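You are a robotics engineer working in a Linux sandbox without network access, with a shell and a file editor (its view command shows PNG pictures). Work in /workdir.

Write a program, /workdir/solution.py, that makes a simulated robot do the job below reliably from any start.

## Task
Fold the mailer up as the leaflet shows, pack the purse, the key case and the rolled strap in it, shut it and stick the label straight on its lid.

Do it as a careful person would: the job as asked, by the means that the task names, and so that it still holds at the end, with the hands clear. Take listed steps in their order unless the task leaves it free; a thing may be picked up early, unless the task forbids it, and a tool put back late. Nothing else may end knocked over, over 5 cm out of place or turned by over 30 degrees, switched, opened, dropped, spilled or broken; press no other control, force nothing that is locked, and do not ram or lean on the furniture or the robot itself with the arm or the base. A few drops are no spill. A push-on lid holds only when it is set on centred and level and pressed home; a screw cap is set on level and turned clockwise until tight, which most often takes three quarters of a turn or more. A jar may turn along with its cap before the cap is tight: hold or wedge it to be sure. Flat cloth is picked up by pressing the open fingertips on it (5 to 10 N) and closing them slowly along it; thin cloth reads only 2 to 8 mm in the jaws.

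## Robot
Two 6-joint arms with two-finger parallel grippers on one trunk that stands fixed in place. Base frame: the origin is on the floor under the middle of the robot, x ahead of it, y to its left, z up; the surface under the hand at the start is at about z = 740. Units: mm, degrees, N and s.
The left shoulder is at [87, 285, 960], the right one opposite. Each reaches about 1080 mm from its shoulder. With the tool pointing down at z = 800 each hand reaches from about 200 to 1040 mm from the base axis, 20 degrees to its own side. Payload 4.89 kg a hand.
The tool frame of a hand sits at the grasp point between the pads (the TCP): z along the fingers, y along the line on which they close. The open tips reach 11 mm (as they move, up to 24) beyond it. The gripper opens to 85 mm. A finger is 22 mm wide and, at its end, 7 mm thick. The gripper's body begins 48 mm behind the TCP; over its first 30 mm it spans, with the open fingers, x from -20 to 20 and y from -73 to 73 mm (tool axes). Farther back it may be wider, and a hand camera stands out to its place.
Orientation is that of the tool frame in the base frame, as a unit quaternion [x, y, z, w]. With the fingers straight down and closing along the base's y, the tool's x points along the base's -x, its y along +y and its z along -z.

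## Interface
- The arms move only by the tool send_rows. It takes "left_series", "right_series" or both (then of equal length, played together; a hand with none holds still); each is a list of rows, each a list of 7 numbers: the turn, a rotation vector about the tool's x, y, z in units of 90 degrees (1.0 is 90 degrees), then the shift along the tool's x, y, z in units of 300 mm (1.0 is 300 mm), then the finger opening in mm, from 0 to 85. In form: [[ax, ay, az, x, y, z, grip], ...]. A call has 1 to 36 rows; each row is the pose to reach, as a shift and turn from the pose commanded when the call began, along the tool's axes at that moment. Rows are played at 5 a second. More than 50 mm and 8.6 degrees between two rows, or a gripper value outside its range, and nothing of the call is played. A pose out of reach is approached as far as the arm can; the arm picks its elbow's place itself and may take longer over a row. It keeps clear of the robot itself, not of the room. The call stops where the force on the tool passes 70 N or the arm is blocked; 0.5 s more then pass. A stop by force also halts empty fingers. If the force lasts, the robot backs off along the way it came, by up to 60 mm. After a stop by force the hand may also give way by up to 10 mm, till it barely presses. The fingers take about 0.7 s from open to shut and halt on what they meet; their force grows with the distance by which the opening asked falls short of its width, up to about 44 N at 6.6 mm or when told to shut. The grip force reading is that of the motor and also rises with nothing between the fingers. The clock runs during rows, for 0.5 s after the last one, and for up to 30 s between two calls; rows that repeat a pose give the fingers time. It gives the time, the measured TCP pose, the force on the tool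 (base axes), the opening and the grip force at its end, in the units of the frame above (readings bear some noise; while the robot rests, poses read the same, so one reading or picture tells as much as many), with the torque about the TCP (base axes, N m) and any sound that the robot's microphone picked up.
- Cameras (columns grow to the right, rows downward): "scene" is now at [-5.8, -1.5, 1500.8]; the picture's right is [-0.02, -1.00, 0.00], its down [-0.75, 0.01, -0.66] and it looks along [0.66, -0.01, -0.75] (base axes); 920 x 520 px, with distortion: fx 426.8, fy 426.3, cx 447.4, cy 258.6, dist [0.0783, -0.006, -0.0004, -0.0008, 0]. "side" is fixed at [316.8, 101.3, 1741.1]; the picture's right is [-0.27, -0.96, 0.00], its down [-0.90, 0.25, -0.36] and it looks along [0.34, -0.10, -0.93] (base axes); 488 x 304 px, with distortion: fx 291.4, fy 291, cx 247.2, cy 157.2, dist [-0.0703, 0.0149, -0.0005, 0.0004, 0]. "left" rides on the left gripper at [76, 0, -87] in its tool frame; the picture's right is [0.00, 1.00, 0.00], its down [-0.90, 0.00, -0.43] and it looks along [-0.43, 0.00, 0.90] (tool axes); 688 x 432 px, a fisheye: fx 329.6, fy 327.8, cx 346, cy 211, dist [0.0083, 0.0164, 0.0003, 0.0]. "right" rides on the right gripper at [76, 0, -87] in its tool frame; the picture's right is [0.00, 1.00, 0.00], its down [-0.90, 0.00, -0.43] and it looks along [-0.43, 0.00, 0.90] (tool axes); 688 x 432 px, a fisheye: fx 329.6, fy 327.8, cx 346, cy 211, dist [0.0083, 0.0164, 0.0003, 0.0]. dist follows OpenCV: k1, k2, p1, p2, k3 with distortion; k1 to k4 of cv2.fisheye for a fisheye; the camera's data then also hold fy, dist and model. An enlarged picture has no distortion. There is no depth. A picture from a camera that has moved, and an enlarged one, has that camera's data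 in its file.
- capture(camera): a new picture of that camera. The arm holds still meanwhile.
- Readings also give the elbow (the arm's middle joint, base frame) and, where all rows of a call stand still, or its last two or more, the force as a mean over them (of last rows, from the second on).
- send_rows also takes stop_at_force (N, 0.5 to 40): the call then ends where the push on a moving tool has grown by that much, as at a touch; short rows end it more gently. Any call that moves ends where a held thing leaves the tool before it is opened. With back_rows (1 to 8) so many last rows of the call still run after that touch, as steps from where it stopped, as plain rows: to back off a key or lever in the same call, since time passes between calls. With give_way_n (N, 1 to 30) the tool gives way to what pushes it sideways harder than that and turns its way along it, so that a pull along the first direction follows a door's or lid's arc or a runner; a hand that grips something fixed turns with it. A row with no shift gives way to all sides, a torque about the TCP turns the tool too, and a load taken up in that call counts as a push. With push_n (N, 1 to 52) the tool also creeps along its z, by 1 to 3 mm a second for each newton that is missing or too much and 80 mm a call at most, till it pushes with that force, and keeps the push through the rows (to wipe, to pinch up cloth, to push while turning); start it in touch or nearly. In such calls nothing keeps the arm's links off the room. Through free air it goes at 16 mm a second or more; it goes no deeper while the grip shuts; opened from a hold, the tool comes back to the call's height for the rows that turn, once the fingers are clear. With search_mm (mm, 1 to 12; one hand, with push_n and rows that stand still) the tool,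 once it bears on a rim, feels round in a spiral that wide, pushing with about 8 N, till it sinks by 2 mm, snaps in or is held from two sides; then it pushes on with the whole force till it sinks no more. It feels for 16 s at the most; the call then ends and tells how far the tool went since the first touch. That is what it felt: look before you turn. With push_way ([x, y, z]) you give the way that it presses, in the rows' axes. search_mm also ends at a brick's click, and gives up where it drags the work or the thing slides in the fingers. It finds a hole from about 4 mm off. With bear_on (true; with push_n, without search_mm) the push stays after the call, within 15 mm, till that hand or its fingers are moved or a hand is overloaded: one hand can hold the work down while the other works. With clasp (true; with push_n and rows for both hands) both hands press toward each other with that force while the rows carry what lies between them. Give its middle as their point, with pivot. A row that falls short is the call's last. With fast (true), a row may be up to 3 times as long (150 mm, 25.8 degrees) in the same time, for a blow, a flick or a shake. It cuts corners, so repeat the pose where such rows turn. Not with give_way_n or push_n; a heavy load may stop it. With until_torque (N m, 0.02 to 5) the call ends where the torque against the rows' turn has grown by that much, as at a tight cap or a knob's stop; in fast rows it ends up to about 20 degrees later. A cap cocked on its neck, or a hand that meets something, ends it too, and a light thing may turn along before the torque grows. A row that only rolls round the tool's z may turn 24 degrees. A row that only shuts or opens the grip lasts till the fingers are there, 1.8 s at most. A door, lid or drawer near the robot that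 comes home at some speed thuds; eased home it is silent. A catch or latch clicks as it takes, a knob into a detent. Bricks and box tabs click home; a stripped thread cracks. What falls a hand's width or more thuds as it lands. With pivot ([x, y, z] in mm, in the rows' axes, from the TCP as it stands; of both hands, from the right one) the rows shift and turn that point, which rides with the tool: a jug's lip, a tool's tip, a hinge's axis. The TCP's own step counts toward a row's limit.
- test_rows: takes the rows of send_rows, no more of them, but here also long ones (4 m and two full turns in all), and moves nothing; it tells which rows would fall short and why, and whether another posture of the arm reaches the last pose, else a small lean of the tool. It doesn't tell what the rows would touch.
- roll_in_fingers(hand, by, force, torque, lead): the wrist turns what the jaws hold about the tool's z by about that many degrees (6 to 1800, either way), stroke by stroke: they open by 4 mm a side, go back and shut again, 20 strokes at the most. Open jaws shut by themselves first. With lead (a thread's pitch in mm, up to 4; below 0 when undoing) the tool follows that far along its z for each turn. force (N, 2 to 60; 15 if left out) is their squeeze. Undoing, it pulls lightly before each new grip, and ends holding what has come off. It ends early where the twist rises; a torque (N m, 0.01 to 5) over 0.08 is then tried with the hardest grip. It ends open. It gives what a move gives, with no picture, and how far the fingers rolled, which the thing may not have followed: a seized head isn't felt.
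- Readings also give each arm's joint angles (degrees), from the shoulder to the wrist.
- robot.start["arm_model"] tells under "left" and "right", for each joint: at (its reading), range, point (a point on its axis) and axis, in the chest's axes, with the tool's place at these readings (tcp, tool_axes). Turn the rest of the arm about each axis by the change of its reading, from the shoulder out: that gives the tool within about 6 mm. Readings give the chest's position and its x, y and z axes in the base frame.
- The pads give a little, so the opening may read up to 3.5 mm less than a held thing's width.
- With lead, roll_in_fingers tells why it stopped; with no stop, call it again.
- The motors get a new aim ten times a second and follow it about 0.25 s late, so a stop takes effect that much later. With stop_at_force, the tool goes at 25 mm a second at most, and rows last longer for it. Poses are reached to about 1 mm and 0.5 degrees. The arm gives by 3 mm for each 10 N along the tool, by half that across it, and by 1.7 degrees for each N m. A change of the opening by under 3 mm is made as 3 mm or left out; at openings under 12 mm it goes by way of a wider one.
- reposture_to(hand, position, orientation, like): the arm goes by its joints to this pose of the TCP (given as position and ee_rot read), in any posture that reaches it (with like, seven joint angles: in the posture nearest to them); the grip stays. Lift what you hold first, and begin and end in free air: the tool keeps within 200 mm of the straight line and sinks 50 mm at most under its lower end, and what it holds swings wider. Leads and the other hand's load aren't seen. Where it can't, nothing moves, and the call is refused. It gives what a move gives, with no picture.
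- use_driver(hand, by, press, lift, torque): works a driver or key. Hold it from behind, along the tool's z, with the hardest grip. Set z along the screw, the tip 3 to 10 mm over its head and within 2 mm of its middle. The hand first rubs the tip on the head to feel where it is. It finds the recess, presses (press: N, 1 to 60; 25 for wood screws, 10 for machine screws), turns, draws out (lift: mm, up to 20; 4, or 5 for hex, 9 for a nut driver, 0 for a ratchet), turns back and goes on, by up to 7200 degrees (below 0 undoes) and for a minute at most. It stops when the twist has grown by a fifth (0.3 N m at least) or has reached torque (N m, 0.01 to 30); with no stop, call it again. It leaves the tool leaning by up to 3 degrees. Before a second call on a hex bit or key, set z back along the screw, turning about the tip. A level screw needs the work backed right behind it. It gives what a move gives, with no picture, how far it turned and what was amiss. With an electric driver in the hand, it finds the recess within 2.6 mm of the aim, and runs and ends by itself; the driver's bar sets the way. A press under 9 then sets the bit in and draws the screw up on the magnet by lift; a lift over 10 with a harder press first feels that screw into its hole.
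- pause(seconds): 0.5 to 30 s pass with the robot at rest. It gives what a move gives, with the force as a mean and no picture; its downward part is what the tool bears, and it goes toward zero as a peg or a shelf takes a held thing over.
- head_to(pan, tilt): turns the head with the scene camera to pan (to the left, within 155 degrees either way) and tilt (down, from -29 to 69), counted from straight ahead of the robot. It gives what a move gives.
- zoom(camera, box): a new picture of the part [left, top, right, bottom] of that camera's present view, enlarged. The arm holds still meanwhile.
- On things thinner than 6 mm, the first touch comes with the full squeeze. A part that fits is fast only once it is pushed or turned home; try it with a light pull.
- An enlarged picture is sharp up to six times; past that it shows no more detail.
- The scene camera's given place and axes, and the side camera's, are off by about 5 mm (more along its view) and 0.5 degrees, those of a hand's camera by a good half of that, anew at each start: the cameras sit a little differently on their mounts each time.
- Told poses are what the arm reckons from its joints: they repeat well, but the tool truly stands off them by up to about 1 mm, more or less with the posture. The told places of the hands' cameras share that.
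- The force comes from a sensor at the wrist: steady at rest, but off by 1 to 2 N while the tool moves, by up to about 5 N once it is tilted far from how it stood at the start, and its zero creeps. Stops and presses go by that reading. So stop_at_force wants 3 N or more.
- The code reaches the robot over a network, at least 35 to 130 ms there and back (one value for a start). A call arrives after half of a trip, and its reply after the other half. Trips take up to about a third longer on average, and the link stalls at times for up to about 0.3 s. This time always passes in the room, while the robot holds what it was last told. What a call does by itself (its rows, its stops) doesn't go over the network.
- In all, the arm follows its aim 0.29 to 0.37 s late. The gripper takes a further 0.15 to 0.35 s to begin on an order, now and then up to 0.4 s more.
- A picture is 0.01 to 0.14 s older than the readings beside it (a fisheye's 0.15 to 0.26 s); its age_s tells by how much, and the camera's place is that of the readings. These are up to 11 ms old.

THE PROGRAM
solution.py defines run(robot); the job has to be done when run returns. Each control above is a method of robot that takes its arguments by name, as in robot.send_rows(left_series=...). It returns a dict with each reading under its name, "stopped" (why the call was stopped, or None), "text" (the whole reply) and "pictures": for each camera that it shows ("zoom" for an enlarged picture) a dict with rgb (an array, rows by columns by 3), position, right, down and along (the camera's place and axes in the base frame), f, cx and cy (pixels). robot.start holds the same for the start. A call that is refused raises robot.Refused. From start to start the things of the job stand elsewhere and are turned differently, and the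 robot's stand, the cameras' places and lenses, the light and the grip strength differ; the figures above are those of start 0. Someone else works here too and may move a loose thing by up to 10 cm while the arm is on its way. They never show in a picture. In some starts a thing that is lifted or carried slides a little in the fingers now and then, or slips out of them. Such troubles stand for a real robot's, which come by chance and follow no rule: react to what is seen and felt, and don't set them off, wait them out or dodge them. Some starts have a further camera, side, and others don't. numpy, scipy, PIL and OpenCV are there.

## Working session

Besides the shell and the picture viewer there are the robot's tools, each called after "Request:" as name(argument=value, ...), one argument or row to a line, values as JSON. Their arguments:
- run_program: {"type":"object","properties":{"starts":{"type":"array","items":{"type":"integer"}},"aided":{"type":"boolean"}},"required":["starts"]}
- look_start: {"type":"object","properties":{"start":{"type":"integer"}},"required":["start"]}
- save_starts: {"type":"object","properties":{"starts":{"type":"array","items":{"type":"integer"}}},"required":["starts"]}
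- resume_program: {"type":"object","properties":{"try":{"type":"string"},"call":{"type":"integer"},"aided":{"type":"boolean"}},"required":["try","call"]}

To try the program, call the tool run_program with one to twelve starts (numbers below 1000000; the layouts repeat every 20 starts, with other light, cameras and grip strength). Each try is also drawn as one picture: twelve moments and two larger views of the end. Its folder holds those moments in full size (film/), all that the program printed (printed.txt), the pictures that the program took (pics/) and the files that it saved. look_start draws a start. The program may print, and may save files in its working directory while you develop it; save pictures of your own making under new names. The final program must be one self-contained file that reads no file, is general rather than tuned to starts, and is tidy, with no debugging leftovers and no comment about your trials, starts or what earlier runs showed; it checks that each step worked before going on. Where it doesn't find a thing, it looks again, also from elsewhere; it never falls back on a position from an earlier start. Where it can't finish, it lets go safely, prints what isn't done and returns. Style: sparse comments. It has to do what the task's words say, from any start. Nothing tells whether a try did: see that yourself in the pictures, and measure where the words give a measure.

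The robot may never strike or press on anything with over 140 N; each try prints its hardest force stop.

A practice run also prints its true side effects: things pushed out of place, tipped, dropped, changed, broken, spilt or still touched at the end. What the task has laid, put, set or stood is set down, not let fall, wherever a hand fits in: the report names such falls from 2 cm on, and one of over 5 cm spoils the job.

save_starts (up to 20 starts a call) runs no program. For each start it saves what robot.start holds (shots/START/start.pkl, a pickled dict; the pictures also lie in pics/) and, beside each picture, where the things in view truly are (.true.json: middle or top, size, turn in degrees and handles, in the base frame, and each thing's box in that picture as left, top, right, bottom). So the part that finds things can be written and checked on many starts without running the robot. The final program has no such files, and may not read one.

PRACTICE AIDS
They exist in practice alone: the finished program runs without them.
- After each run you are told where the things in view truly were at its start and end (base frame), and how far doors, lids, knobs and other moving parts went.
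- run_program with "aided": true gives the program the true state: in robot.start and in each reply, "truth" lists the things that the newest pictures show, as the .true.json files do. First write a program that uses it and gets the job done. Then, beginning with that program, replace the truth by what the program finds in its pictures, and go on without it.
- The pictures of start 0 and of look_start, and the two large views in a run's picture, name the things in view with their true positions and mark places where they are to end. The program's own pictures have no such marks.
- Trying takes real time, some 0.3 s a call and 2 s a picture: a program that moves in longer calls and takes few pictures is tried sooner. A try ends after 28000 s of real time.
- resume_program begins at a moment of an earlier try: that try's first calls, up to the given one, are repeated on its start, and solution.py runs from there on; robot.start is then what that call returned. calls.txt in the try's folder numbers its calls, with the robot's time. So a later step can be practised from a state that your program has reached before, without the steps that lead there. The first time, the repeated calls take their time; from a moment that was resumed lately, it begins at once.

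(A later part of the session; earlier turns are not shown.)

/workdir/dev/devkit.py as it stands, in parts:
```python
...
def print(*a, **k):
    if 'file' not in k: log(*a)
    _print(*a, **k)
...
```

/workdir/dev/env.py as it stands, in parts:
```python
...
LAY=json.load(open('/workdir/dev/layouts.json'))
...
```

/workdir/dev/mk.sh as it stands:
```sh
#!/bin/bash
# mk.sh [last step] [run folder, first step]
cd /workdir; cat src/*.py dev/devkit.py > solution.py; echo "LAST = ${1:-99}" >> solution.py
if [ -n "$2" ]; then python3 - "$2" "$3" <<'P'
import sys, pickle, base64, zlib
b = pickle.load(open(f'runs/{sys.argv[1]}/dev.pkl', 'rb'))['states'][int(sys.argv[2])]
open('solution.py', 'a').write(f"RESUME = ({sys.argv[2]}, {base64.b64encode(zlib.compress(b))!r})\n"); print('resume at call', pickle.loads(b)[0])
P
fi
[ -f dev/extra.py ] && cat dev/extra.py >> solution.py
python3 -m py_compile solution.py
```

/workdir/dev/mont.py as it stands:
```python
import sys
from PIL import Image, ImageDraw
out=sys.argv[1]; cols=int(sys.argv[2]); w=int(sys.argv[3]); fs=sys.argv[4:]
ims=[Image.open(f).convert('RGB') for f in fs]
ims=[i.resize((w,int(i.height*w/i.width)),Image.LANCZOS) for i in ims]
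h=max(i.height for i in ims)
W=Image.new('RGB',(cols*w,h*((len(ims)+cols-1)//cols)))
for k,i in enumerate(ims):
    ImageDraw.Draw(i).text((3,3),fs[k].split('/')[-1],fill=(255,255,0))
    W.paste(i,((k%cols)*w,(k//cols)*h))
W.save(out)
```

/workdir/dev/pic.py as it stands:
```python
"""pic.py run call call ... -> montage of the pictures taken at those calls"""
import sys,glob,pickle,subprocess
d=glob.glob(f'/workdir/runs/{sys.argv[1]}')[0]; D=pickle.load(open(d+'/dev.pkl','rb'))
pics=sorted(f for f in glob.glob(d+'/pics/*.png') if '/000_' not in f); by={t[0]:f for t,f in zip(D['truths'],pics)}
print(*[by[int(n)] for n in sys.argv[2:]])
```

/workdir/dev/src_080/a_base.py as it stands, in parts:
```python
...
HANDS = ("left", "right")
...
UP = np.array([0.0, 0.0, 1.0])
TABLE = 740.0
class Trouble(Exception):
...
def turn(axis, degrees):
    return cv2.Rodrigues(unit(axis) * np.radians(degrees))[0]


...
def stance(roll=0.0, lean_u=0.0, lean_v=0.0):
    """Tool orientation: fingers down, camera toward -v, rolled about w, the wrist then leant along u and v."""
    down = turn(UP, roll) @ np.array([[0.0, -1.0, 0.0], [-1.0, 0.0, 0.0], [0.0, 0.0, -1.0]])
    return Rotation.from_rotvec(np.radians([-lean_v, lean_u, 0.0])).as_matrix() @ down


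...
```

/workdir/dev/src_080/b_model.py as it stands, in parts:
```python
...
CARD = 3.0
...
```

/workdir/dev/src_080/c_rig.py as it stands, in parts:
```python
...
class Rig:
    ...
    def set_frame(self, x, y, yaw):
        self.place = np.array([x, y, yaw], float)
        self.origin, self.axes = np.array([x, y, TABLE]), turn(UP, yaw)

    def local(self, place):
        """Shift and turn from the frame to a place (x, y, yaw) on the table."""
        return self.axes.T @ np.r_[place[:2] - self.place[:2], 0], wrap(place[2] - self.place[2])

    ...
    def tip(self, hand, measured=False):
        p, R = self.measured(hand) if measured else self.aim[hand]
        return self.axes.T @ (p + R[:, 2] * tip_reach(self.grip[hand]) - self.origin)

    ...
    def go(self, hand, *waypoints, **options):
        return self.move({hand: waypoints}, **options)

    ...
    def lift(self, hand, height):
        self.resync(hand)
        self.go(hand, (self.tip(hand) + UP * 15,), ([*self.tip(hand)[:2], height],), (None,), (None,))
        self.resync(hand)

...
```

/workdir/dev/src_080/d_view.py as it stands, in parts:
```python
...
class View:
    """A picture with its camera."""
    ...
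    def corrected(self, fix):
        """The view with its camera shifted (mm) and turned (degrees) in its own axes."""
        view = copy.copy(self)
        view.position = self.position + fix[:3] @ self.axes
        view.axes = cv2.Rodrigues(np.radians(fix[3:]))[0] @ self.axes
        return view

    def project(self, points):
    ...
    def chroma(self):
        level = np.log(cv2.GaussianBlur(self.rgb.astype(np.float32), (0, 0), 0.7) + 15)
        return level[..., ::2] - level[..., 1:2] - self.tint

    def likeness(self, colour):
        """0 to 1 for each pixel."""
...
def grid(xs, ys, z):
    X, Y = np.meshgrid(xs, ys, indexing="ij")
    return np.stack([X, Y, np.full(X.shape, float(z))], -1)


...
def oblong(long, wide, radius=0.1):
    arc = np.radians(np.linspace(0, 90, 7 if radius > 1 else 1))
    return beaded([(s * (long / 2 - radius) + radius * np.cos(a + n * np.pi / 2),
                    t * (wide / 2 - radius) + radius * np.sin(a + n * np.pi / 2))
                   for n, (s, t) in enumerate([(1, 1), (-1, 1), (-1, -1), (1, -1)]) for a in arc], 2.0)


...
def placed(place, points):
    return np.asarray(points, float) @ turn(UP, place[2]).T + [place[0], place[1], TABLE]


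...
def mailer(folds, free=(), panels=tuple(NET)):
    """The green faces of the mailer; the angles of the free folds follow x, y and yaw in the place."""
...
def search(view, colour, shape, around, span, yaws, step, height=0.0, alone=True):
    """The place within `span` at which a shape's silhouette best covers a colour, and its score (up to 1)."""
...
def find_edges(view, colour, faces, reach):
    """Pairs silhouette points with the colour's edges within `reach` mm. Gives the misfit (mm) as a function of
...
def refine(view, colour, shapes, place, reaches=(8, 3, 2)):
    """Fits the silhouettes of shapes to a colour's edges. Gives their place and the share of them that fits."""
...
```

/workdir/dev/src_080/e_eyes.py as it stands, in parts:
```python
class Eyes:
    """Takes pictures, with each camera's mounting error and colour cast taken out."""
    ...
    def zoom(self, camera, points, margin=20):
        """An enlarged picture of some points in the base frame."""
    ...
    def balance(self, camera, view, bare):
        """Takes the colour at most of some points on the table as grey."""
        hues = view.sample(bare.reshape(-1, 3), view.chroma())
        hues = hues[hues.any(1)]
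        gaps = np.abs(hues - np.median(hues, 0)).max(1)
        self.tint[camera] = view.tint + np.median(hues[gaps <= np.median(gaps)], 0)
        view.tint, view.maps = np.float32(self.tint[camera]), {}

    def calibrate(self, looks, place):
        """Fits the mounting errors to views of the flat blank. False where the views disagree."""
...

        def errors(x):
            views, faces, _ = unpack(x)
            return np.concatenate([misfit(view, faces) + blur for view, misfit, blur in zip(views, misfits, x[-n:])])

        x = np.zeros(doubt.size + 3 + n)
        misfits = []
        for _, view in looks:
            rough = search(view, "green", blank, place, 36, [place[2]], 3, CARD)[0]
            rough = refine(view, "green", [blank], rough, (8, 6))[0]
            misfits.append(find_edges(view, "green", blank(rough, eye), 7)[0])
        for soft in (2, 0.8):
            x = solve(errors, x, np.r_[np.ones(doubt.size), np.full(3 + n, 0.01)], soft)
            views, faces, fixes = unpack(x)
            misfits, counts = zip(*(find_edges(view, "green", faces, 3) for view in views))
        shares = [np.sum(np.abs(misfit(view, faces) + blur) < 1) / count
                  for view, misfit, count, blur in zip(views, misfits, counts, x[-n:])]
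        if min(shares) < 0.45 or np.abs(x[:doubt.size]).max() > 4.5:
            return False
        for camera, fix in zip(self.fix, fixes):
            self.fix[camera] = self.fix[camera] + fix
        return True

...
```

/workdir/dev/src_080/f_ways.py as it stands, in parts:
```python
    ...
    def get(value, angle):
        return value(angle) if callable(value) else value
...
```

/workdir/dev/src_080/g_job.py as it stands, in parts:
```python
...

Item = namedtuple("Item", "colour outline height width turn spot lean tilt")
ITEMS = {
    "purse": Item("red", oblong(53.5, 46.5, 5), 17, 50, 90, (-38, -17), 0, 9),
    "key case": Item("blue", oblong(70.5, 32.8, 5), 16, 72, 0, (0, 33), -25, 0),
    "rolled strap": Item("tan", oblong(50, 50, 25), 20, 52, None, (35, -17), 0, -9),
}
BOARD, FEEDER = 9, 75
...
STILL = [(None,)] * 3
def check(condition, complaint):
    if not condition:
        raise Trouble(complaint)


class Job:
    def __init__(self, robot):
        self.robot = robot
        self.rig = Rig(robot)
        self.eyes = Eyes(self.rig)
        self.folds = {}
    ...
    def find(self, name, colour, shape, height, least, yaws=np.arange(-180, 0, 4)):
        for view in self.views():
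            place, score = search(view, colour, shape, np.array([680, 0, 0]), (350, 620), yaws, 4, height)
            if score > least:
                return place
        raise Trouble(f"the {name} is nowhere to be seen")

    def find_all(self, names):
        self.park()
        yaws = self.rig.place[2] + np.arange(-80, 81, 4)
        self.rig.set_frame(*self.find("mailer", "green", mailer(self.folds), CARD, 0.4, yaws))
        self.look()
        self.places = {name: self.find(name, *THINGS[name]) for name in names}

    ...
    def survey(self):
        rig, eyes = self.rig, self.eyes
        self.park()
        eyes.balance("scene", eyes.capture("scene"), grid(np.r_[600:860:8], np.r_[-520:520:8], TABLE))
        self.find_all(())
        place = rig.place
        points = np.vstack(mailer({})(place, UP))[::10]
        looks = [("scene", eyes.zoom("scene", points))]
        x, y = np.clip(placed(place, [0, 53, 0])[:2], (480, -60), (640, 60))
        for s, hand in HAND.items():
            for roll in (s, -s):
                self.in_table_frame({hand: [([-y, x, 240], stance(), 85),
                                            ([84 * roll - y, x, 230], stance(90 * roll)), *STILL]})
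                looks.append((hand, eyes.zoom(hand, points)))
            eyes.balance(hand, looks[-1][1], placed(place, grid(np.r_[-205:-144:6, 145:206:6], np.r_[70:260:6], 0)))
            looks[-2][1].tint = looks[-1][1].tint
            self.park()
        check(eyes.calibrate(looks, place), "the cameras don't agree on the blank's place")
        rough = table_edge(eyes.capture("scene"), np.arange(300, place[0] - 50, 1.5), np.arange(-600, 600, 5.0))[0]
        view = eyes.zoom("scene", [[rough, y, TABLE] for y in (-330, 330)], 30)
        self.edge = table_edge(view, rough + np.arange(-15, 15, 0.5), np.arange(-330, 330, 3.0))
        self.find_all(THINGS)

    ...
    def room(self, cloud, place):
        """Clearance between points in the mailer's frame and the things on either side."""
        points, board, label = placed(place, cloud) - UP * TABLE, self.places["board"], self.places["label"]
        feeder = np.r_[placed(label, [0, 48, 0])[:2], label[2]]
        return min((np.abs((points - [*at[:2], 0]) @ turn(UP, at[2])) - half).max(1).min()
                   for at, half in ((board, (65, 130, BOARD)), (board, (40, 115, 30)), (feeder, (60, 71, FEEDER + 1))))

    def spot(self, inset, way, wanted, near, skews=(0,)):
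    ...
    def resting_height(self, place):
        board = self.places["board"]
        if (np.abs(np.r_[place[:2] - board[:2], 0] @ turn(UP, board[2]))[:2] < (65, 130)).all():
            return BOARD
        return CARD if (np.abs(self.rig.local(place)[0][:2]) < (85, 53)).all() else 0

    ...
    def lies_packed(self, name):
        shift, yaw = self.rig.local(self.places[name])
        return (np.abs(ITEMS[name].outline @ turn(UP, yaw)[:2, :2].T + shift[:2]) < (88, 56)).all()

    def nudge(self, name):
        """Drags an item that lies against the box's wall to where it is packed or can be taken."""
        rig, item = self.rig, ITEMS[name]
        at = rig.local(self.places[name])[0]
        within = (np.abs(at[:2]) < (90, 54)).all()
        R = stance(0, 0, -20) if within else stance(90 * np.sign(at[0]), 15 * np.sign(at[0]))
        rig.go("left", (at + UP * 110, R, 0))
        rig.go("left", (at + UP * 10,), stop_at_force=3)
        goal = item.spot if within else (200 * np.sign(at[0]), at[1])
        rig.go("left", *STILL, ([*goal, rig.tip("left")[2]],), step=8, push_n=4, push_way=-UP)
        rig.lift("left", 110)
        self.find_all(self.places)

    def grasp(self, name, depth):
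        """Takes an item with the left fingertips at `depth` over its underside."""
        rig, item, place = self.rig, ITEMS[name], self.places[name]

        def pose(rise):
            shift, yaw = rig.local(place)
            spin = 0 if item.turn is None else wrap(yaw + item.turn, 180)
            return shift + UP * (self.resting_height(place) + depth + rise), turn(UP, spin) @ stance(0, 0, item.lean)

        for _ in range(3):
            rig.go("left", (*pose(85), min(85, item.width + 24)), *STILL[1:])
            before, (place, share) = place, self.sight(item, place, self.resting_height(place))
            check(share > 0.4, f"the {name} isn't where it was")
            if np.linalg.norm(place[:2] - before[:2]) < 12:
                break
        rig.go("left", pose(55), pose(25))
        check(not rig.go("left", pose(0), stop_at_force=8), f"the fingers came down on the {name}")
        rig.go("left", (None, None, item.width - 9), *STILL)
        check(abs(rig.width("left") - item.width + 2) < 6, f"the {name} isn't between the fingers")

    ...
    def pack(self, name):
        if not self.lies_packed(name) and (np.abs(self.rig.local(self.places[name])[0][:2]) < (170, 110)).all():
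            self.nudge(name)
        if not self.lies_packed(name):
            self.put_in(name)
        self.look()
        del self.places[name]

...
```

```bash
cd /workdir && python3 dev/mont.py pics/m.png 2 700 runs/080_start31007/pics/006_scene.png runs/080_start31007/pics/007_zoom.png $(python3 dev/pic.py 080_start11018 136 154); grep -A14 '#134' runs/080_start11018/moves.txt | cut -c1-150; grep -A12 '#135' runs/080_start11018/moves.txt | cut -c1-150
```

```text
#134 t341 put_in:1102 L[-215.  -26.  146.]F[-0.9 -0.5  1.2]w0.0
#135 t344 grasp:1083 L[-318.  319.  100.]F[ 0.2 -1.   1. ]w74.0
#137 t346 grasp:1088 L[-319.  317.   40.]F[0.1 0.2 0.7]w74.0
#138 t348 grasp:1089 L[-319.  318.   27.]F[-0.1 -0.1  2.6]w74.3
#139 t349 withdraw:1327 L[-319.  317.   96.]F[ 0.6 -0.3 -0.1]w74.0 R[429.  29. 379.]F[-0.4  0.3 -1.1]w0.0
#140 t350 park:778 L[-320.  317.  239.]F[-0.2 -0.4 -0.2]w74.0 R[429.  29. 379.]F[-0.2  0.1 -0.3]w0.0
#141 t353 park:779 L[-422.  539.  307.]F[0.3 0.1 1. ]w0.0 R[420. 540. 310.]F[-0.6  0.2 -0.7]w0.0
#142 t354 park:778 L[-414.   36.  307.]F[-0.1 -0.4  0.8]w0.0 R[427.  32. 310.]F[-0.5  0.2 -0.5]w0.0
#143 t355 park:779 L[-420.  540.  310.]F[ 0.7 -0.2  1. ]w0.0 R[420. 540. 310.]F[-0.8 -0.1 -0.2]w0.0
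#152 t362 put_in:1102 L[-215.  -26.  145.]F[-0.6  0.1  0.8]w0.0
#153 t365 grasp:1083 L[-331.  291.   98.]F[ 0.3 -0.8  0.2]w74.9
#155 t366 grasp:1088 L[-329.  288.   39.]F[ 0.4 -0.6  1.2]w74.9
#156 t368 grasp:1089 L[-329.  288.   26.]F[ 0.1 -0.9  2.2]w74.9
#157 t369 withdraw:1325 L[-329.  288.   26.]F[0.7 0.5 2.7]w83.2
#158 t370 withdraw:1327 L[-329.  288.   95.]F[ 0.5 -0.1  0. ]w82.8 R[428.  32. 379.]F[-0.4  0.2 -0.5]w0.0
#135 t344 grasp:1083 L[-318.  319.  100.]F[ 0.2 -1.   1. ]w74.0
#137 t346 grasp:1088 L[-319.  317.   40.]F[0.1 0.2 0.7]w74.0
#138 t348 grasp:1089 L[-319.  318.   27.]F[-0.1 -0.1  2.6]w74.3
#139 t349 withdraw:1327 L[-319.  317.   96.]F[ 0.6 -0.3 -0.1]w74.0 R[429.  29. 379.]F[-0.4  0.3 -1.1]w0.0
#140 t350 park:778 L[-320.  317.  239.]F[-0.2 -0.4 -0.2]w74.0 R[429.  29. 379.]F[-0.2  0.1 -0.3]w0.0
#141 t353 park:779 L[-422.  539.  307.]F[0.3 0.1 1. ]w0.0 R[420. 540. 310.]F[-0.6  0.2 -0.7]w0.0
#142 t354 park:778 L[-414.   36.  307.]F[-0.1 -0.4  0.8]w0.0 R[427.  32. 310.]F[-0.5  0.2 -0.5]w0.0
#143 t355 park:779 L[-420.  540.  310.]F[ 0.7 -0.2  1. ]w0.0 R[420. 540. 310.]F[-0.8 -0.1 -0.2]w0.0
#152 t362 put_in:1102 L[-215.  -26.  145.]F[-0.6  0.1  0.8]w0.0
#153 t365 grasp:1083 L[-331.  291.   98.]F[ 0.3 -0.8  0.2]w74.9
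#155 t366 grasp:1088 L[-329.  288.   39.]F[ 0.4 -0.6  1.2]w74.9
#156 t368 grasp:1089 L[-329.  288.   26.]F[ 0.1 -0.9  2.2]w74.9
#157 t369 withdraw:1325 L[-329.  288.   26.]F[0.7 0.5 2.7]w83.2
```

View /workdir/pics/m.png

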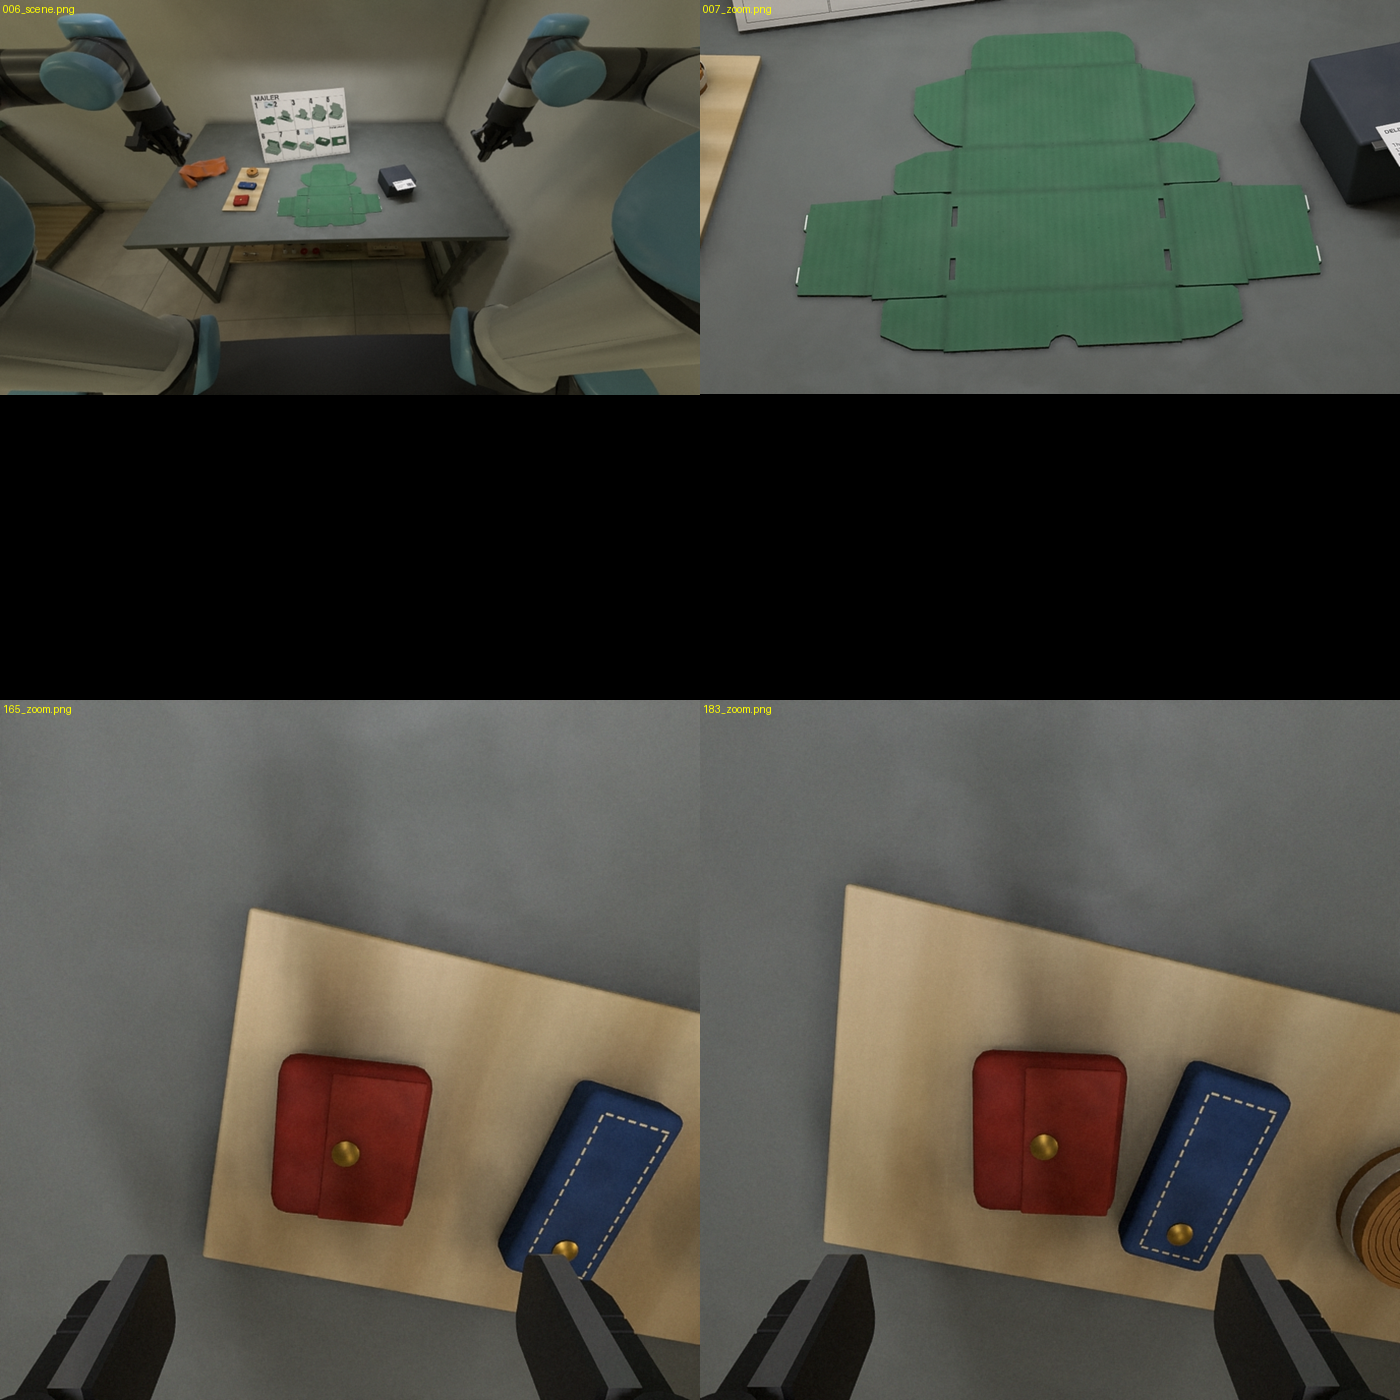

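```bash
cd /workdir && cat dev/env.py; cat > dev/u1.py <<'E'
import sys,json,glob
exec(''.join(open(f).read() for f in sorted(glob.glob('/workdir/src/*.py'))))
from PIL import Image
def load(f,tint=(0,0)):
    j=json.load(open(f[:-4]+'.json')); j['rgb']=np.array(Image.open(f).convert('RGB')); return View(j,tint)
if __name__=='__main__':
    d='/workdir/runs/080_start31007/pics/'
    v=load(d+'003_scene.png'); e=Eyes.__new__(Eyes); e.tint={}
    e.balance('scene',v,grid(np.r_[600:860:8], np.r_[-520:520:8], TABLE)); print(e.tint)
    v=load(d+'006_scene.png',e.tint['scene']); z=load(d+'007_zoom.png',e.tint['scene'])
    print(z.chroma()[20:60,300:400].mean((0,1)), z.chroma()[250:300,400:500].mean((0,1)), z.rgb.shape)
    sh=mailer({})
    p,s=search(v,'green',sh,np.array([680,0,0]),(350,620),-90+np.arange(-80,81,4),4,CARD); print(p,s)
    r=search(z,'green',sh,p,120,p[2]+np.arange(-30,31,3),4,CARD); print(r)
    for q in (p,r[0]): print(refine(z,'green',[sh],q))
    pl=refine(z,'green',[sh],p)[0]
    im=z.rgb.copy()
    for f in sh(pl,z.position): cv2.polylines(im,[np.int32(z.project(f))],True,(255,255,0),1)
    Image.fromarray(np.vstack([im,np.uint8(z.likeness('green')[...,None]*[255,255,255])])).save('/workdir/pics/m.png')
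    print(open(d+'007_zoom.json').read()[:600])
E
python3 dev/u1.py
```

```text
import glob, json, pickle
from PIL import Image
for _f in sorted(glob.glob('/workdir/src/*.py')): exec(compile(open(_f).read(), _f, 'exec'))
np.set_printoptions(precision=1, suppress=True, linewidth=200)
def load(f):
    c = json.load(open(f.replace('.png', '.json'))); c['rgb'] = np.array(Image.open(f).convert('RGB')); return View(c)
def things(k):
    T = {}
    for f in glob.glob(f'/workdir/shots/{k}/pics/*.true.json'):
        for t in json.load(open(f))['things']: T[t['name']] = t
    return T
def sheet(images, cols, out='/workdir/pics/m.png'):
    h = max(i.shape[0] for i in images); w = max(i.shape[1] for i in images)
    S = np.zeros((h * -(-len(images) // cols), w * cols, 3), np.uint8)
    for n, i in enumerate(images):
        if i.ndim == 2: i = np.dstack([i] * 3)
        S[n // cols * h:n // cols * h + i.shape[0], n % cols * w:n % cols * w + i.shape[1]] = np.clip(i, 0, 255)
    Image.fromarray(S).save(out)
def overlay(v,faces,col=None):
    im=v.rgb.copy() if col is None else np.dstack([v.likeness(col)*255]*3).astype(np.uint8)
    for f in faces:
        for q in v.project(f):
            if abs(q).max()<5000: cv2.circle(im,(int(round(q[0])),int(round(q[1]))),1,(255,0,255),-1)
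    return im
LAY=json.load(open('/workdir/dev/layouts.json'))
def calibrated(d,k):
    e=Eyes.__new__(Eyes); e.fix={c:np.zeros(6) for c in ('scene',*HANDS)}; e.tint={c:np.zeros(2) for c in e.fix}
    m=LAY[str(k%20)]['T']['mailer']; place=np.array([*m['centre'][:2],m['yaw']])
    looks=list(zip(['scene','left','left','right','right'],[load(f) for f in sorted(glob.glob(d+'/pics/*zoom.png'))[:5]]))
    for c,v in looks: e.balance(c,v,*place[:2])
    ok=e.calibrate(looks,place+[-16,9,.7]); return e,ok,place,looks
def run_looks(d):
    D=pickle.load(open(f'/workdir/runs/{d}/dev.pkl','rb')); pics=sorted(f for f in glob.glob(f'/workdir/runs/{d}/pics/*.png') if '/000_' not in f)
    for L in D['looks']: L['file']=pics[L['npic']-1] if L['npic']<=len(pics) else None
    return D['looks']
def look_view(L):
    v=load(L['file']); v.tint=np.float32(L['tint']['scene']); return v.corrected(L['fix']['scene'])
TN={'front wall':'front','back wall':'back','lid':'lid','tuck flap':'tuck',**{f'{s} {a}':f'{s} {b}' for s in('left','right') for a,b in [('front ear',)*2,('back ear',)*2,('outer wall','outer'),('wall top','top'),('inner wall','inner'),('lid wing','wing')]}}
def true_folds(L): return {**L['folds'],**{TN[n[7:]]:t['now'] for n,t in L['truth'].items() if 'now' in t and n[7:] in TN}}
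def true_place(L): m=L['truth']['mailer']; return np.array([*m['centre'][:2],m['yaw']])
def crop(im,v,faces,pad=25):
    q=v.project(np.vstack(faces)); a=np.maximum(q.min(0)-pad,0).astype(int); b=(q.max(0)+pad).astype(int); return im[a[1]:b[1],a[0]:b[0]]
{'scene': array([-0.02051757, -0.03489017], dtype=float32)}
[-0.03652327 -0.01151823] [-0.3557333  -0.19019364] (518, 920, 3)
[672  32 -90] 0.6312992572784424
(array([672,  24, -87]), 0.6844612956047058)
(array([669.82354771,  32.14491226, -89.10603125]), np.float64(0.24953445065176907))
(array([669.31821486,  23.06067159, -87.32013078]), np.float64(0.24489795918367346))
{"position": [-3.6, -2.0, 1504.2], "right": [-0.0238, -0.9997, 0.0], "down": [-0.7265, 0.0173, -0.687], "along": [0.6868, -0.0164, -0.7267], "f": 1590.5, "cx": 543.5, "cy": 259.2, "age_s": 0.036}
```

View /workdir/pics/m.png

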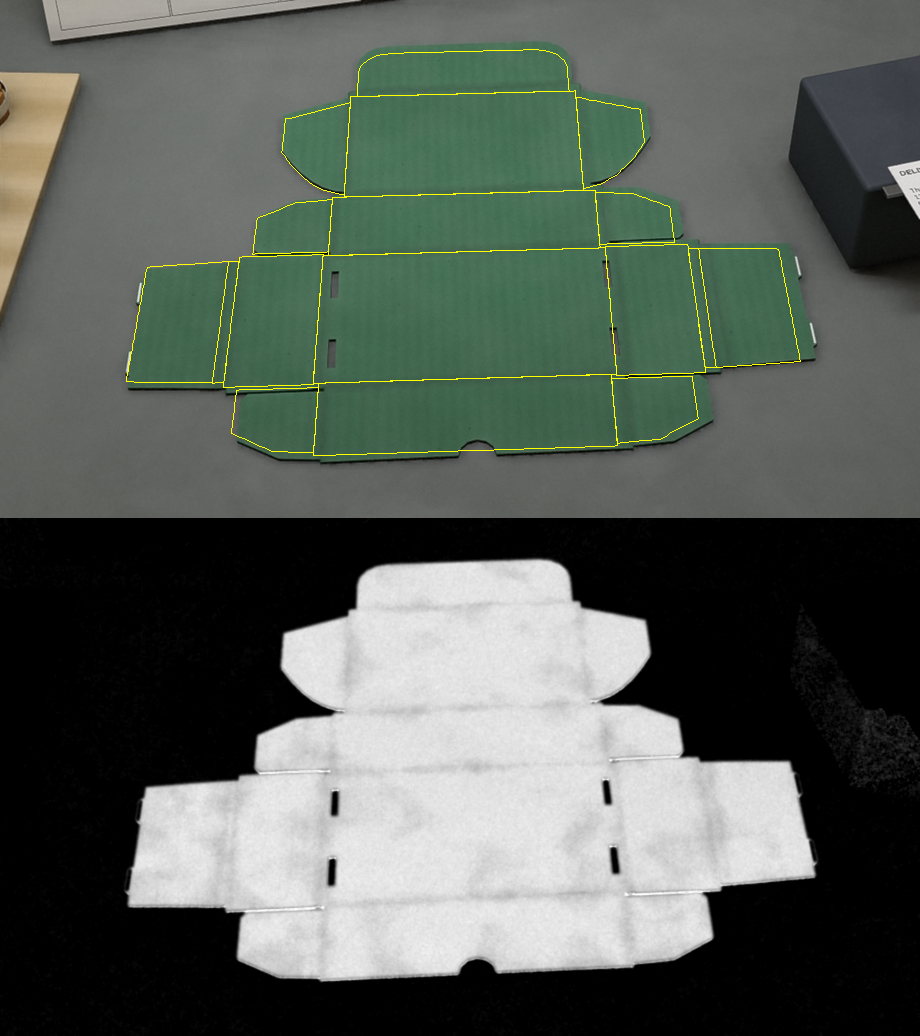

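```bash
cd /workdir && grep -h 'look' runs/080_start42008/log.txt | grep -o 'look#[0-9]* [a-z_]*\|sh0.[0-4][0-9]' | paste -s | grep -o 'look#[0-9]* [a-z_]*.sh0...' ; for d in runs/07[046]_* runs/080_*; do echo $d $(grep 'look#' $d/log.txt | head -1 | grep -o 'err.*sh....') '| min later' $(grep 'look#' $d/log.txt | tail -n +2 | grep -o 'sh0\...' | sort | head -1); done
python3 - <<'E'
import re
p='/workdir/src/g_job.py'; s=open(p).read()
s=s.replace('''        self.find_all(())
        place = rig.place
        points = np.vstack(mailer({})(place, UP))[::10]
        looks = [("scene", eyes.zoom("scene", points))]
''','''        place = self.find("mailer", "green", mailer({}), CARD, 0.4, np.arange(-170, -9, 3))
        rig.set_frame(*place)
        points = np.vstack(mailer({})(place, UP))[::10]
        looks = [("scene", eyes.zoom("scene", points))]
''')
s=s.replace("looks.append((hand, eyes.zoom(hand, points)))","looks.append((hand, eyes.zoom(hand, points, 35)))")
old=s[s.index('    def nudge(self, name):'):s.index('    def grasp(self, name, depth):')]
new='''    def jaw_room(self, name, place):
        """Clearance between the other things and an item with the open fingers round it."""
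        item = ITEMS[name]
        yaw = self.rig.place[2] if item.turn is None else place[2] + item.turn
        span = np.vstack([oblong(item.opening + 26, 30) @ turn(UP, yaw - place[2])[:2, :2].T, item.outline])
        blocks = [(self.places[n], (*ITEMS[n].outline.max(0), 20)) for n in ITEMS if n != name and n in self.places]
        blocks += [(self.rig.place, (120, 80, 60))]
        blocks += [(self.places["board"], (65, 130, BOARD))] * (self.resting_height(place) == 0)
        return clearance(placed(place, np.c_[span, 0 * span[:, 0]] - UP * 99), blocks)

    def drag(self, name, goal):
        """Slides an item under the shut fingertips."""
        rig = self.rig
        at = rig.local(self.places[name])[0]
        within = (np.abs(at[:2]) < (90, 54)).all()
        R = stance(0, 0, -20) if within else stance(90 * np.sign(at[0]), 15 * np.sign(at[0]))
        rig.go("left", ([-215, -25, 145], stance(), 0), (at + UP * 110, R), (at + UP * (85 if within else 45),))
        rig.go("left", (at + UP * 10,), stop_at_force=3)
        rig.go("left", *STILL, ([*goal[:2], rig.tip("left")[2]],), (None,), step=6, push_n=4, push_way=-UP)
        rig.lift("left", 110)
        self.find_all(self.places)

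    def free(self, name):
        """Drags an item away from whatever leaves no room for the fingers."""
        place = self.places[name]
        if (np.abs(self.rig.local(place)[0][:2]) < (90, 54)).all():
            return self.drag(name, ITEMS[name].spot)
        now, rest = self.jaw_room(name, place), self.resting_height(place)
        if now > 2:
            return
        for shift in sorted(grid(*[np.r_[-96:97:8]] * 2, 0).reshape(-1, 3), key=np.linalg.norm):
            if (self.resting_height(place + shift + 20 * shift / (np.linalg.norm(shift) + 1)) == rest
                    and self.jaw_room(name, place + shift) > 12 and self.jaw_room(name, place + shift / 2) > now - 4):
                return self.drag(name, self.rig.local(place + shift)[0])

'''
s=s.replace(old,new)
s=s.replace('''        if not self.lies_packed(name) and (np.abs(self.rig.local(self.places[name])[0][:2]) < (170, 110)).all():
            self.nudge(name)
''','''        if not self.lies_packed(name):
            self.free(name)
''')
s=s.replace('''        points, board, label = placed(place, cloud) - UP * TABLE, self.places["board"], self.places["label"]
        feeder = np.r_[placed(label, [0, 48, 0])[:2], label[2]]
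        return min((np.abs((points - [*at[:2], 0]) @ turn(UP, at[2])) - half).max(1).min()
                   for at, half in ((board, (65, 130, BOARD)), (board, (40, 115, 30)), (feeder, (60, 71, FEEDER + 1))))
''','''        board, label = self.places["board"], self.places["label"]
        feeder = np.r_[placed(label, [0, 48, 0])[:2], label[2]]
        return clearance(placed(place, cloud),
                         [(board, (65, 130, BOARD)), (board, (40, 115, 30)), (feeder, (60, 71, FEEDER + 1))])
''')
s=s.replace('''        raise Trouble(complaint)

''','''        raise Trouble(complaint)


def clearance(points, blocks):
    """The least gap between points and blocks on the table, each given by its place and its half sizes."""
    return min((np.abs((points - [*at[:2], TABLE]) @ turn(UP, at[2])) - half).max(1).min() for at, half in blocks)

''',1)
s=s.replace("np.c_[span, 0 * span[:, 0]] - UP * 99)","np.c_[span, 0 * span[:, 0]])")
s=s.replace('"colour outline height width turn spot lean tilt"','"colour outline height width opening turn spot lean tilt"')
s=s.replace('17, 50, 90, (-38','17, 50, 74, 90, (-38').replace('16, 72, 0, (0, 33)','16, 72, 85, 0, (0, 33)').replace('20, 52, None,','20, 52, 76, None,')
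s=s.replace("min(85, item.width + 24)","item.opening")
open(p,'w').write(s)
p='/workdir/src/e_eyes.py'; s=open(p).read()
s=s.replace('rough = search(view, "green", blank, place, 36, [place[2]], 3, CARD)[0]','rough = search(view, "green", blank, place, 48, place[2] + np.r_[-4:5:2], 3, CARD)[0]')
s=s.replace('''        for soft in (2, 0.8):''','''        for soft, reach in ((2, 6), (2, 3), (0.8, 3)):''').replace('find_edges(view, "green", faces, 3) for view in views','find_edges(view, "green", faces, reach) for view in views')
open(p,'w').write(s)
E
cat > dev/u2.py <<'E'
exec(open('/workdir/dev/env.py').read())
class R(Rig):
    def __init__(s): s.set_frame(0,0,-90)
for k,L in LAY.items():
    T=L['T']; j=Job.__new__(Job); j.rig=R(); j.rig.set_frame(500,10,-90)
    j.places={n:np.array([*T[t]['centre'][:2],T[t]['yaw']],float) for n,t in [('board','order board')]+[(n,n) for n in ITEMS]}
    if k=='18':
        j.drag=lambda n,g: print('drag',n,j.rig.local(j.places[n])[0],g); keep=j.places['purse']; j.places['purse']=np.array([793,338,77.]); print(j.jaw_room('purse',j.places['purse'])); j.free('purse'); j.places['purse']=keep
    out=[]
    for n in ITEMS: out.append(j.jaw_room(n,j.places[n])); del j.places[n]
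    print(k,np.array(out),T['order board'].get('size'))
E
python3 dev/u2.py
```

```text
look#7 find_all	sh0.32
runs/070_start1002 err[-3.5 -0.2 0.2] sh0.74 | min later sh0.56
runs/070_start2006 err[ 4.4 -3.8 0.2] sh0.89 | min later sh0.53
runs/070_start3007 err[-0.1 -1.7 -0.4] sh0.93 | min later sh0.53
runs/070_start4009 err[-9.1 0.4 1.3] sh0.36 | min later sh0.48
runs/070_start5010 err[-3.3 10.5 0. ] sh0.58 | min later sh0.54
runs/070_start6011 err[-4.6 5.1 0.4] sh0.79 | min later sh0.56
runs/074_start10017 err[ 1.3 0.6 -0.3] sh0.59 | min later sh0.51
runs/074_start11018 err[ 0.4 4. -0.3] sh0.45 | min later
runs/074_start12019 err[ -1.8 -14.3 0.3] sh0.94 | min later
runs/074_start13000 err[ 3.6 -5.6 -0.1] sh0.87 | min later
runs/074_start3004 err[-7.5 0.3 0.1] sh0.96 | min later
runs/074_start7013 err[-4.9 -6.2 -0.5] sh0.43 | min later
runs/074_start8014 err[-13.3 3.9 -0.1] sh0.51 | min later sh0.56
runs/074_start9015 err[ 8.5 -2.7 -0.2] sh0.86 | min later
runs/076_start11018 err[ 0.5 3.9 -0.3] sh0.46 | min later sh0.40
runs/076_start12019 err[ -1.8 -14.3 0.3] sh0.94 | min later sh0.57
runs/076_start13000 err[ 3.6 -5.6 -0.1] sh0.86 | min later sh0.56
runs/076_start3004 err[-7.5 0.3 0.1] sh0.96 | min later sh0.51
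runs/076_start7013 err[-4.9 -6.2 -0.5] sh0.43 | min later sh0.00
runs/076_start9015 err[ 8.5 -2.7 -0.2] sh0.86 | min later sh0.54
runs/080_start11018 err[ 0.5 3.9 -0.3] sh0.45 | min later sh0.49
runs/080_start12019 err[ -1.8 -14.3 0.3] sh0.95 | min later sh0.55
runs/080_start20001 err[ 6.4 0.8 -0.3] sh0.91 | min later sh0.55
runs/080_start31007 err[-10. 21. -2.] sh0.25 | min later sh0.25
runs/080_start42008 err[ 4.4 14.3 0. ] sh0.32 | min later sh0.57
runs/080_start5010 err[-3.4 10.4 0. ] sh0.58 | min later sh0.55
runs/080_start53012 err[-6.2 -9. 0. ] sh0.92 | min later sh0.48
runs/080_start7013 err[-4.8 -6.3 -0.5] sh0.43 | min later sh0.53
0 [ 17.1  39.7 191. ] [130.0, 260.0, 9.0]
1 [ 16.9  39.9 289. ] [130.0, 260.0, 9.0]
2 [15.7 40.6 91. ] [130.0, 260.0, 9.0]
3 [ 16.6  40.5 107. ] [130.0, 260.0, 9.0]
4 [ 16.3  40.2 235. ] [130.0, 260.0, 9.0]
5 [ 15.8  40.4 330. ] [130, 260, 9]
6 [ 16.4  40.3 151. ] [130.0, 260.0, 9.0]
7 [ 16.5  40.3 235.3] [130.0, 260.0, 9.0]
8 [ 15.9  40.6 317.1] [130.0, 260.0, 9.0]
9 [ 16.7  40.6 225. ] [130.0, 260.0, 9.0]
10 [ 16.6  40.7 189. ] [130.0, 260.0, 9.0]
11 [ 16.4  40.2 263. ] [130, 260, 9]
12 [ 17.5  40.1 128. ] [130.0, 260.0, 9.0]
13 [ 16.6  40.4 180. ] [130.0, 260.0, 9.0]
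14 [ 16.6  40.4 267. ] [130, 260, 9]
15 [ 16.6  40.4 240. ] [130.0, 260.0, 9.0]
16 [ 16.  40. 119.] [130.0, 260.0, 9.0]
17 [16.6 40.4 83. ] [130.0, 260.0, 9.0]
-13.454477471739315
drag purse [-328.  293.    0.] [-312.  317.    0.]
18 [ 16.7  39.5 212. ] [130.0, 260.0, 9.0]
19 [16.8 39.6 97.1] [130.0, 260.0, 9.0]
```

```bash
cd /workdir && cat > dev/u3.py <<'E'
exec(open('/workdir/dev/env.py').read())
import time,sys
from multiprocessing import Pool
def one(d):
    rng=np.random.default_rng(len(d)+int(d.split('start')[1]))
    D=pickle.load(open(d+'/dev.pkl','rb')); tint=D['looks'][1]['tint']; fix=D['looks'][1]['fix']
    m=LAY[str(int(d.split('start')[1])%20)]['T']['mailer']; true=np.array([*m['centre'][:2],m['yaw']])
    out=[]
    for trial in range(3):
        e=Eyes.__new__(Eyes); e.fix={c:np.zeros(6) for c in ('scene',*HANDS)}
        fs=sorted(glob.glob(d+'/pics/*zoom.png'))[1:6]; looks=list(zip(['scene','left','left','right','right'],map(load,fs)))
        sc=load(sorted(glob.glob(d+'/pics/*scene.png'))[2]); sc.tint=np.float32(tint['scene'])
        for c,v in looks: v.tint=np.float32(tint[c])
        if trial:
            bad=rng.choice([-1,1],6)*[8,8,26,1.1,1.1,.8]
            looks[0]=('scene',looks[0][1].corrected(fix['scene']).corrected(bad)); sc=sc.corrected(fix['scene']).corrected(bad)
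        place,s=search(sc,'green',mailer({}),np.array([680,0,0]),(350,620),np.arange(-170,-9,3),4,CARD)
        t=time.process_time(); ok=e.calibrate(looks,place); t=time.process_time()-t
        p,sh=refine(looks[0][1].corrected(e.fix['scene']),'green',[mailer({})],true)
        out.append(f"{ok} s{s:.2f} {place-true} -> {p-true} sh{sh:.2f}")
    return d[14:]+f' {t:.0f}s fix{fix["scene"]}\n    '+'\n    '.join(out)
ds=[d for d in sorted(glob.glob('/workdir/runs/080_*')) if '31007' not in d]+['/workdir/runs/070_start4009','/workdir/runs/074_start8014']
with Pool(4) as P: print('\n'.join(P.map(one,ds)))
E
OMP_NUM_THREADS=1 python3 dev/u3.py
```

```text
080_start11018 2s fix[-4.9 -4.9  1.8  0.5 -0.2  0.3]
    True s0.73 [7. 1. 1.] -> [ 0.1  0.  -0. ] sh0.95
    True s0.74 [-29. -27.  -2.] -> [-0.7 -0.6 -0.1] sh0.95
    True s0.75 [19. 33. -2.] -> [ 0.4  0.8 -0.2] sh0.94
080_start12019 2s fix[ 0.9 -4.5  5.6 -0.2 -0.5 -0.1]
    True s0.77 [-9. 10.  1.] -> [-0.1  0.2  0. ] sh0.95
    True s0.73 [ 43. -22.  -2.] -> [ 1.1 -0.8 -0.2] sh0.95
    True s0.55 [ 19. -30.   1.] -> [ 0.5 -0.7  0.1] sh0.95
080_start20001 2s fix[-2.6  1.9 -2.7  0.1  0.2  0.1]
    True s0.75 [ 9. -5.  1.] -> [-1.5  0.3 -0.1] sh0.96
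    True s0.49 [33. 39.  1.] -> [-1.   1.4 -0.1] sh0.93
    True s0.56 [ 21. -25.  -2.] -> [-1.1 -0.2 -0.2] sh0.93
080_start42008 2s fix[-3.5  2.   0.5  0.6 -0.1  0. ]
    True s0.68 [16. -4.  0.] -> [0.3 0.2 0. ] sh0.94
    True s0.75 [-16.  -8.   0.] -> [-0.9 -0.1 -0.3] sh0.95
    True s0.74 [-36.  -4.   0.] -> [-1.2 -0.1 -0.3] sh0.95
080_start5010 2s fix[ 2.1 -1.4 -6.1  0.5 -0.1  0.5]
    True s0.75 [12.  6. -1.] -> [-0.2  0.   0.5] sh0.95
    True s0.56 [ 16. -14.   2.] -> [-0.1 -0.4  0.5] sh0.94
    True s0.76 [-12. -14.   2.] -> [-0.8 -0.5  0.5] sh0.96
080_start53012 2s fix[ 1.3 -7.7  3.7 -0.  -0.1  0.1]
    True s0.77 [-10.   6.   1.] -> [-0.3  1.   0. ] sh0.91
    True s0.77 [-30.  30.   1.] -> [-0.8  1.5  0.1] sh0.91
    True s0.56 [10. -6. -2.] -> [ 0.2  0.8 -0.2] sh0.90
080_start7013 2s fix[-1.1  1.4 16.5 -0.2 -0.2  0. ]
    True s0.73 [-1. -1.  1.] -> [-0.5  1.1 -0.3] sh0.95
    True s0.74 [-29.  15.   1.] -> [-0.9  1.2 -0. ] sh0.96
    True s0.79 [-37.  23.   1.] -> [-1.2  1.6 -0.2] sh0.96
070_start4009 2s fix[ 5.1 -5.1 14.4  0.4 -0.4 -0.5]
    True s0.68 [ 5. 14.  2.] -> [0.8 0.4 0.4] sh0.95
    True s0.47 [33. 22. -1.] -> [1.4 0.5 0.4] sh0.95
    True s0.75 [-11.  10.   2.] -> [0.4 0.2 0.6] sh0.95
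074_start8014 2s fix[ 1.6  0.4 -0.7  0.3 -0.5 -0.3]
    True s0.71 [ 8. 11.  1.] -> [ 0.9  0.5 -0.5] sh0.94
    True s0.72 [-32.  -9.  -2.] -> [-0.  -0.3 -0.8] sh0.93
    True s0.73 [-20.  23.   1.] -> [ 0.1  0.8 -0.4] sh0.94
```

```bash
cd /workdir && sed -i 's/mailer({}), CARD, 0.4, np.arange(-170/mailer({}), CARD, 0.33, np.arange(-170/' src/g_job.py && dev/mk.sh
```

```text
(no output)
```

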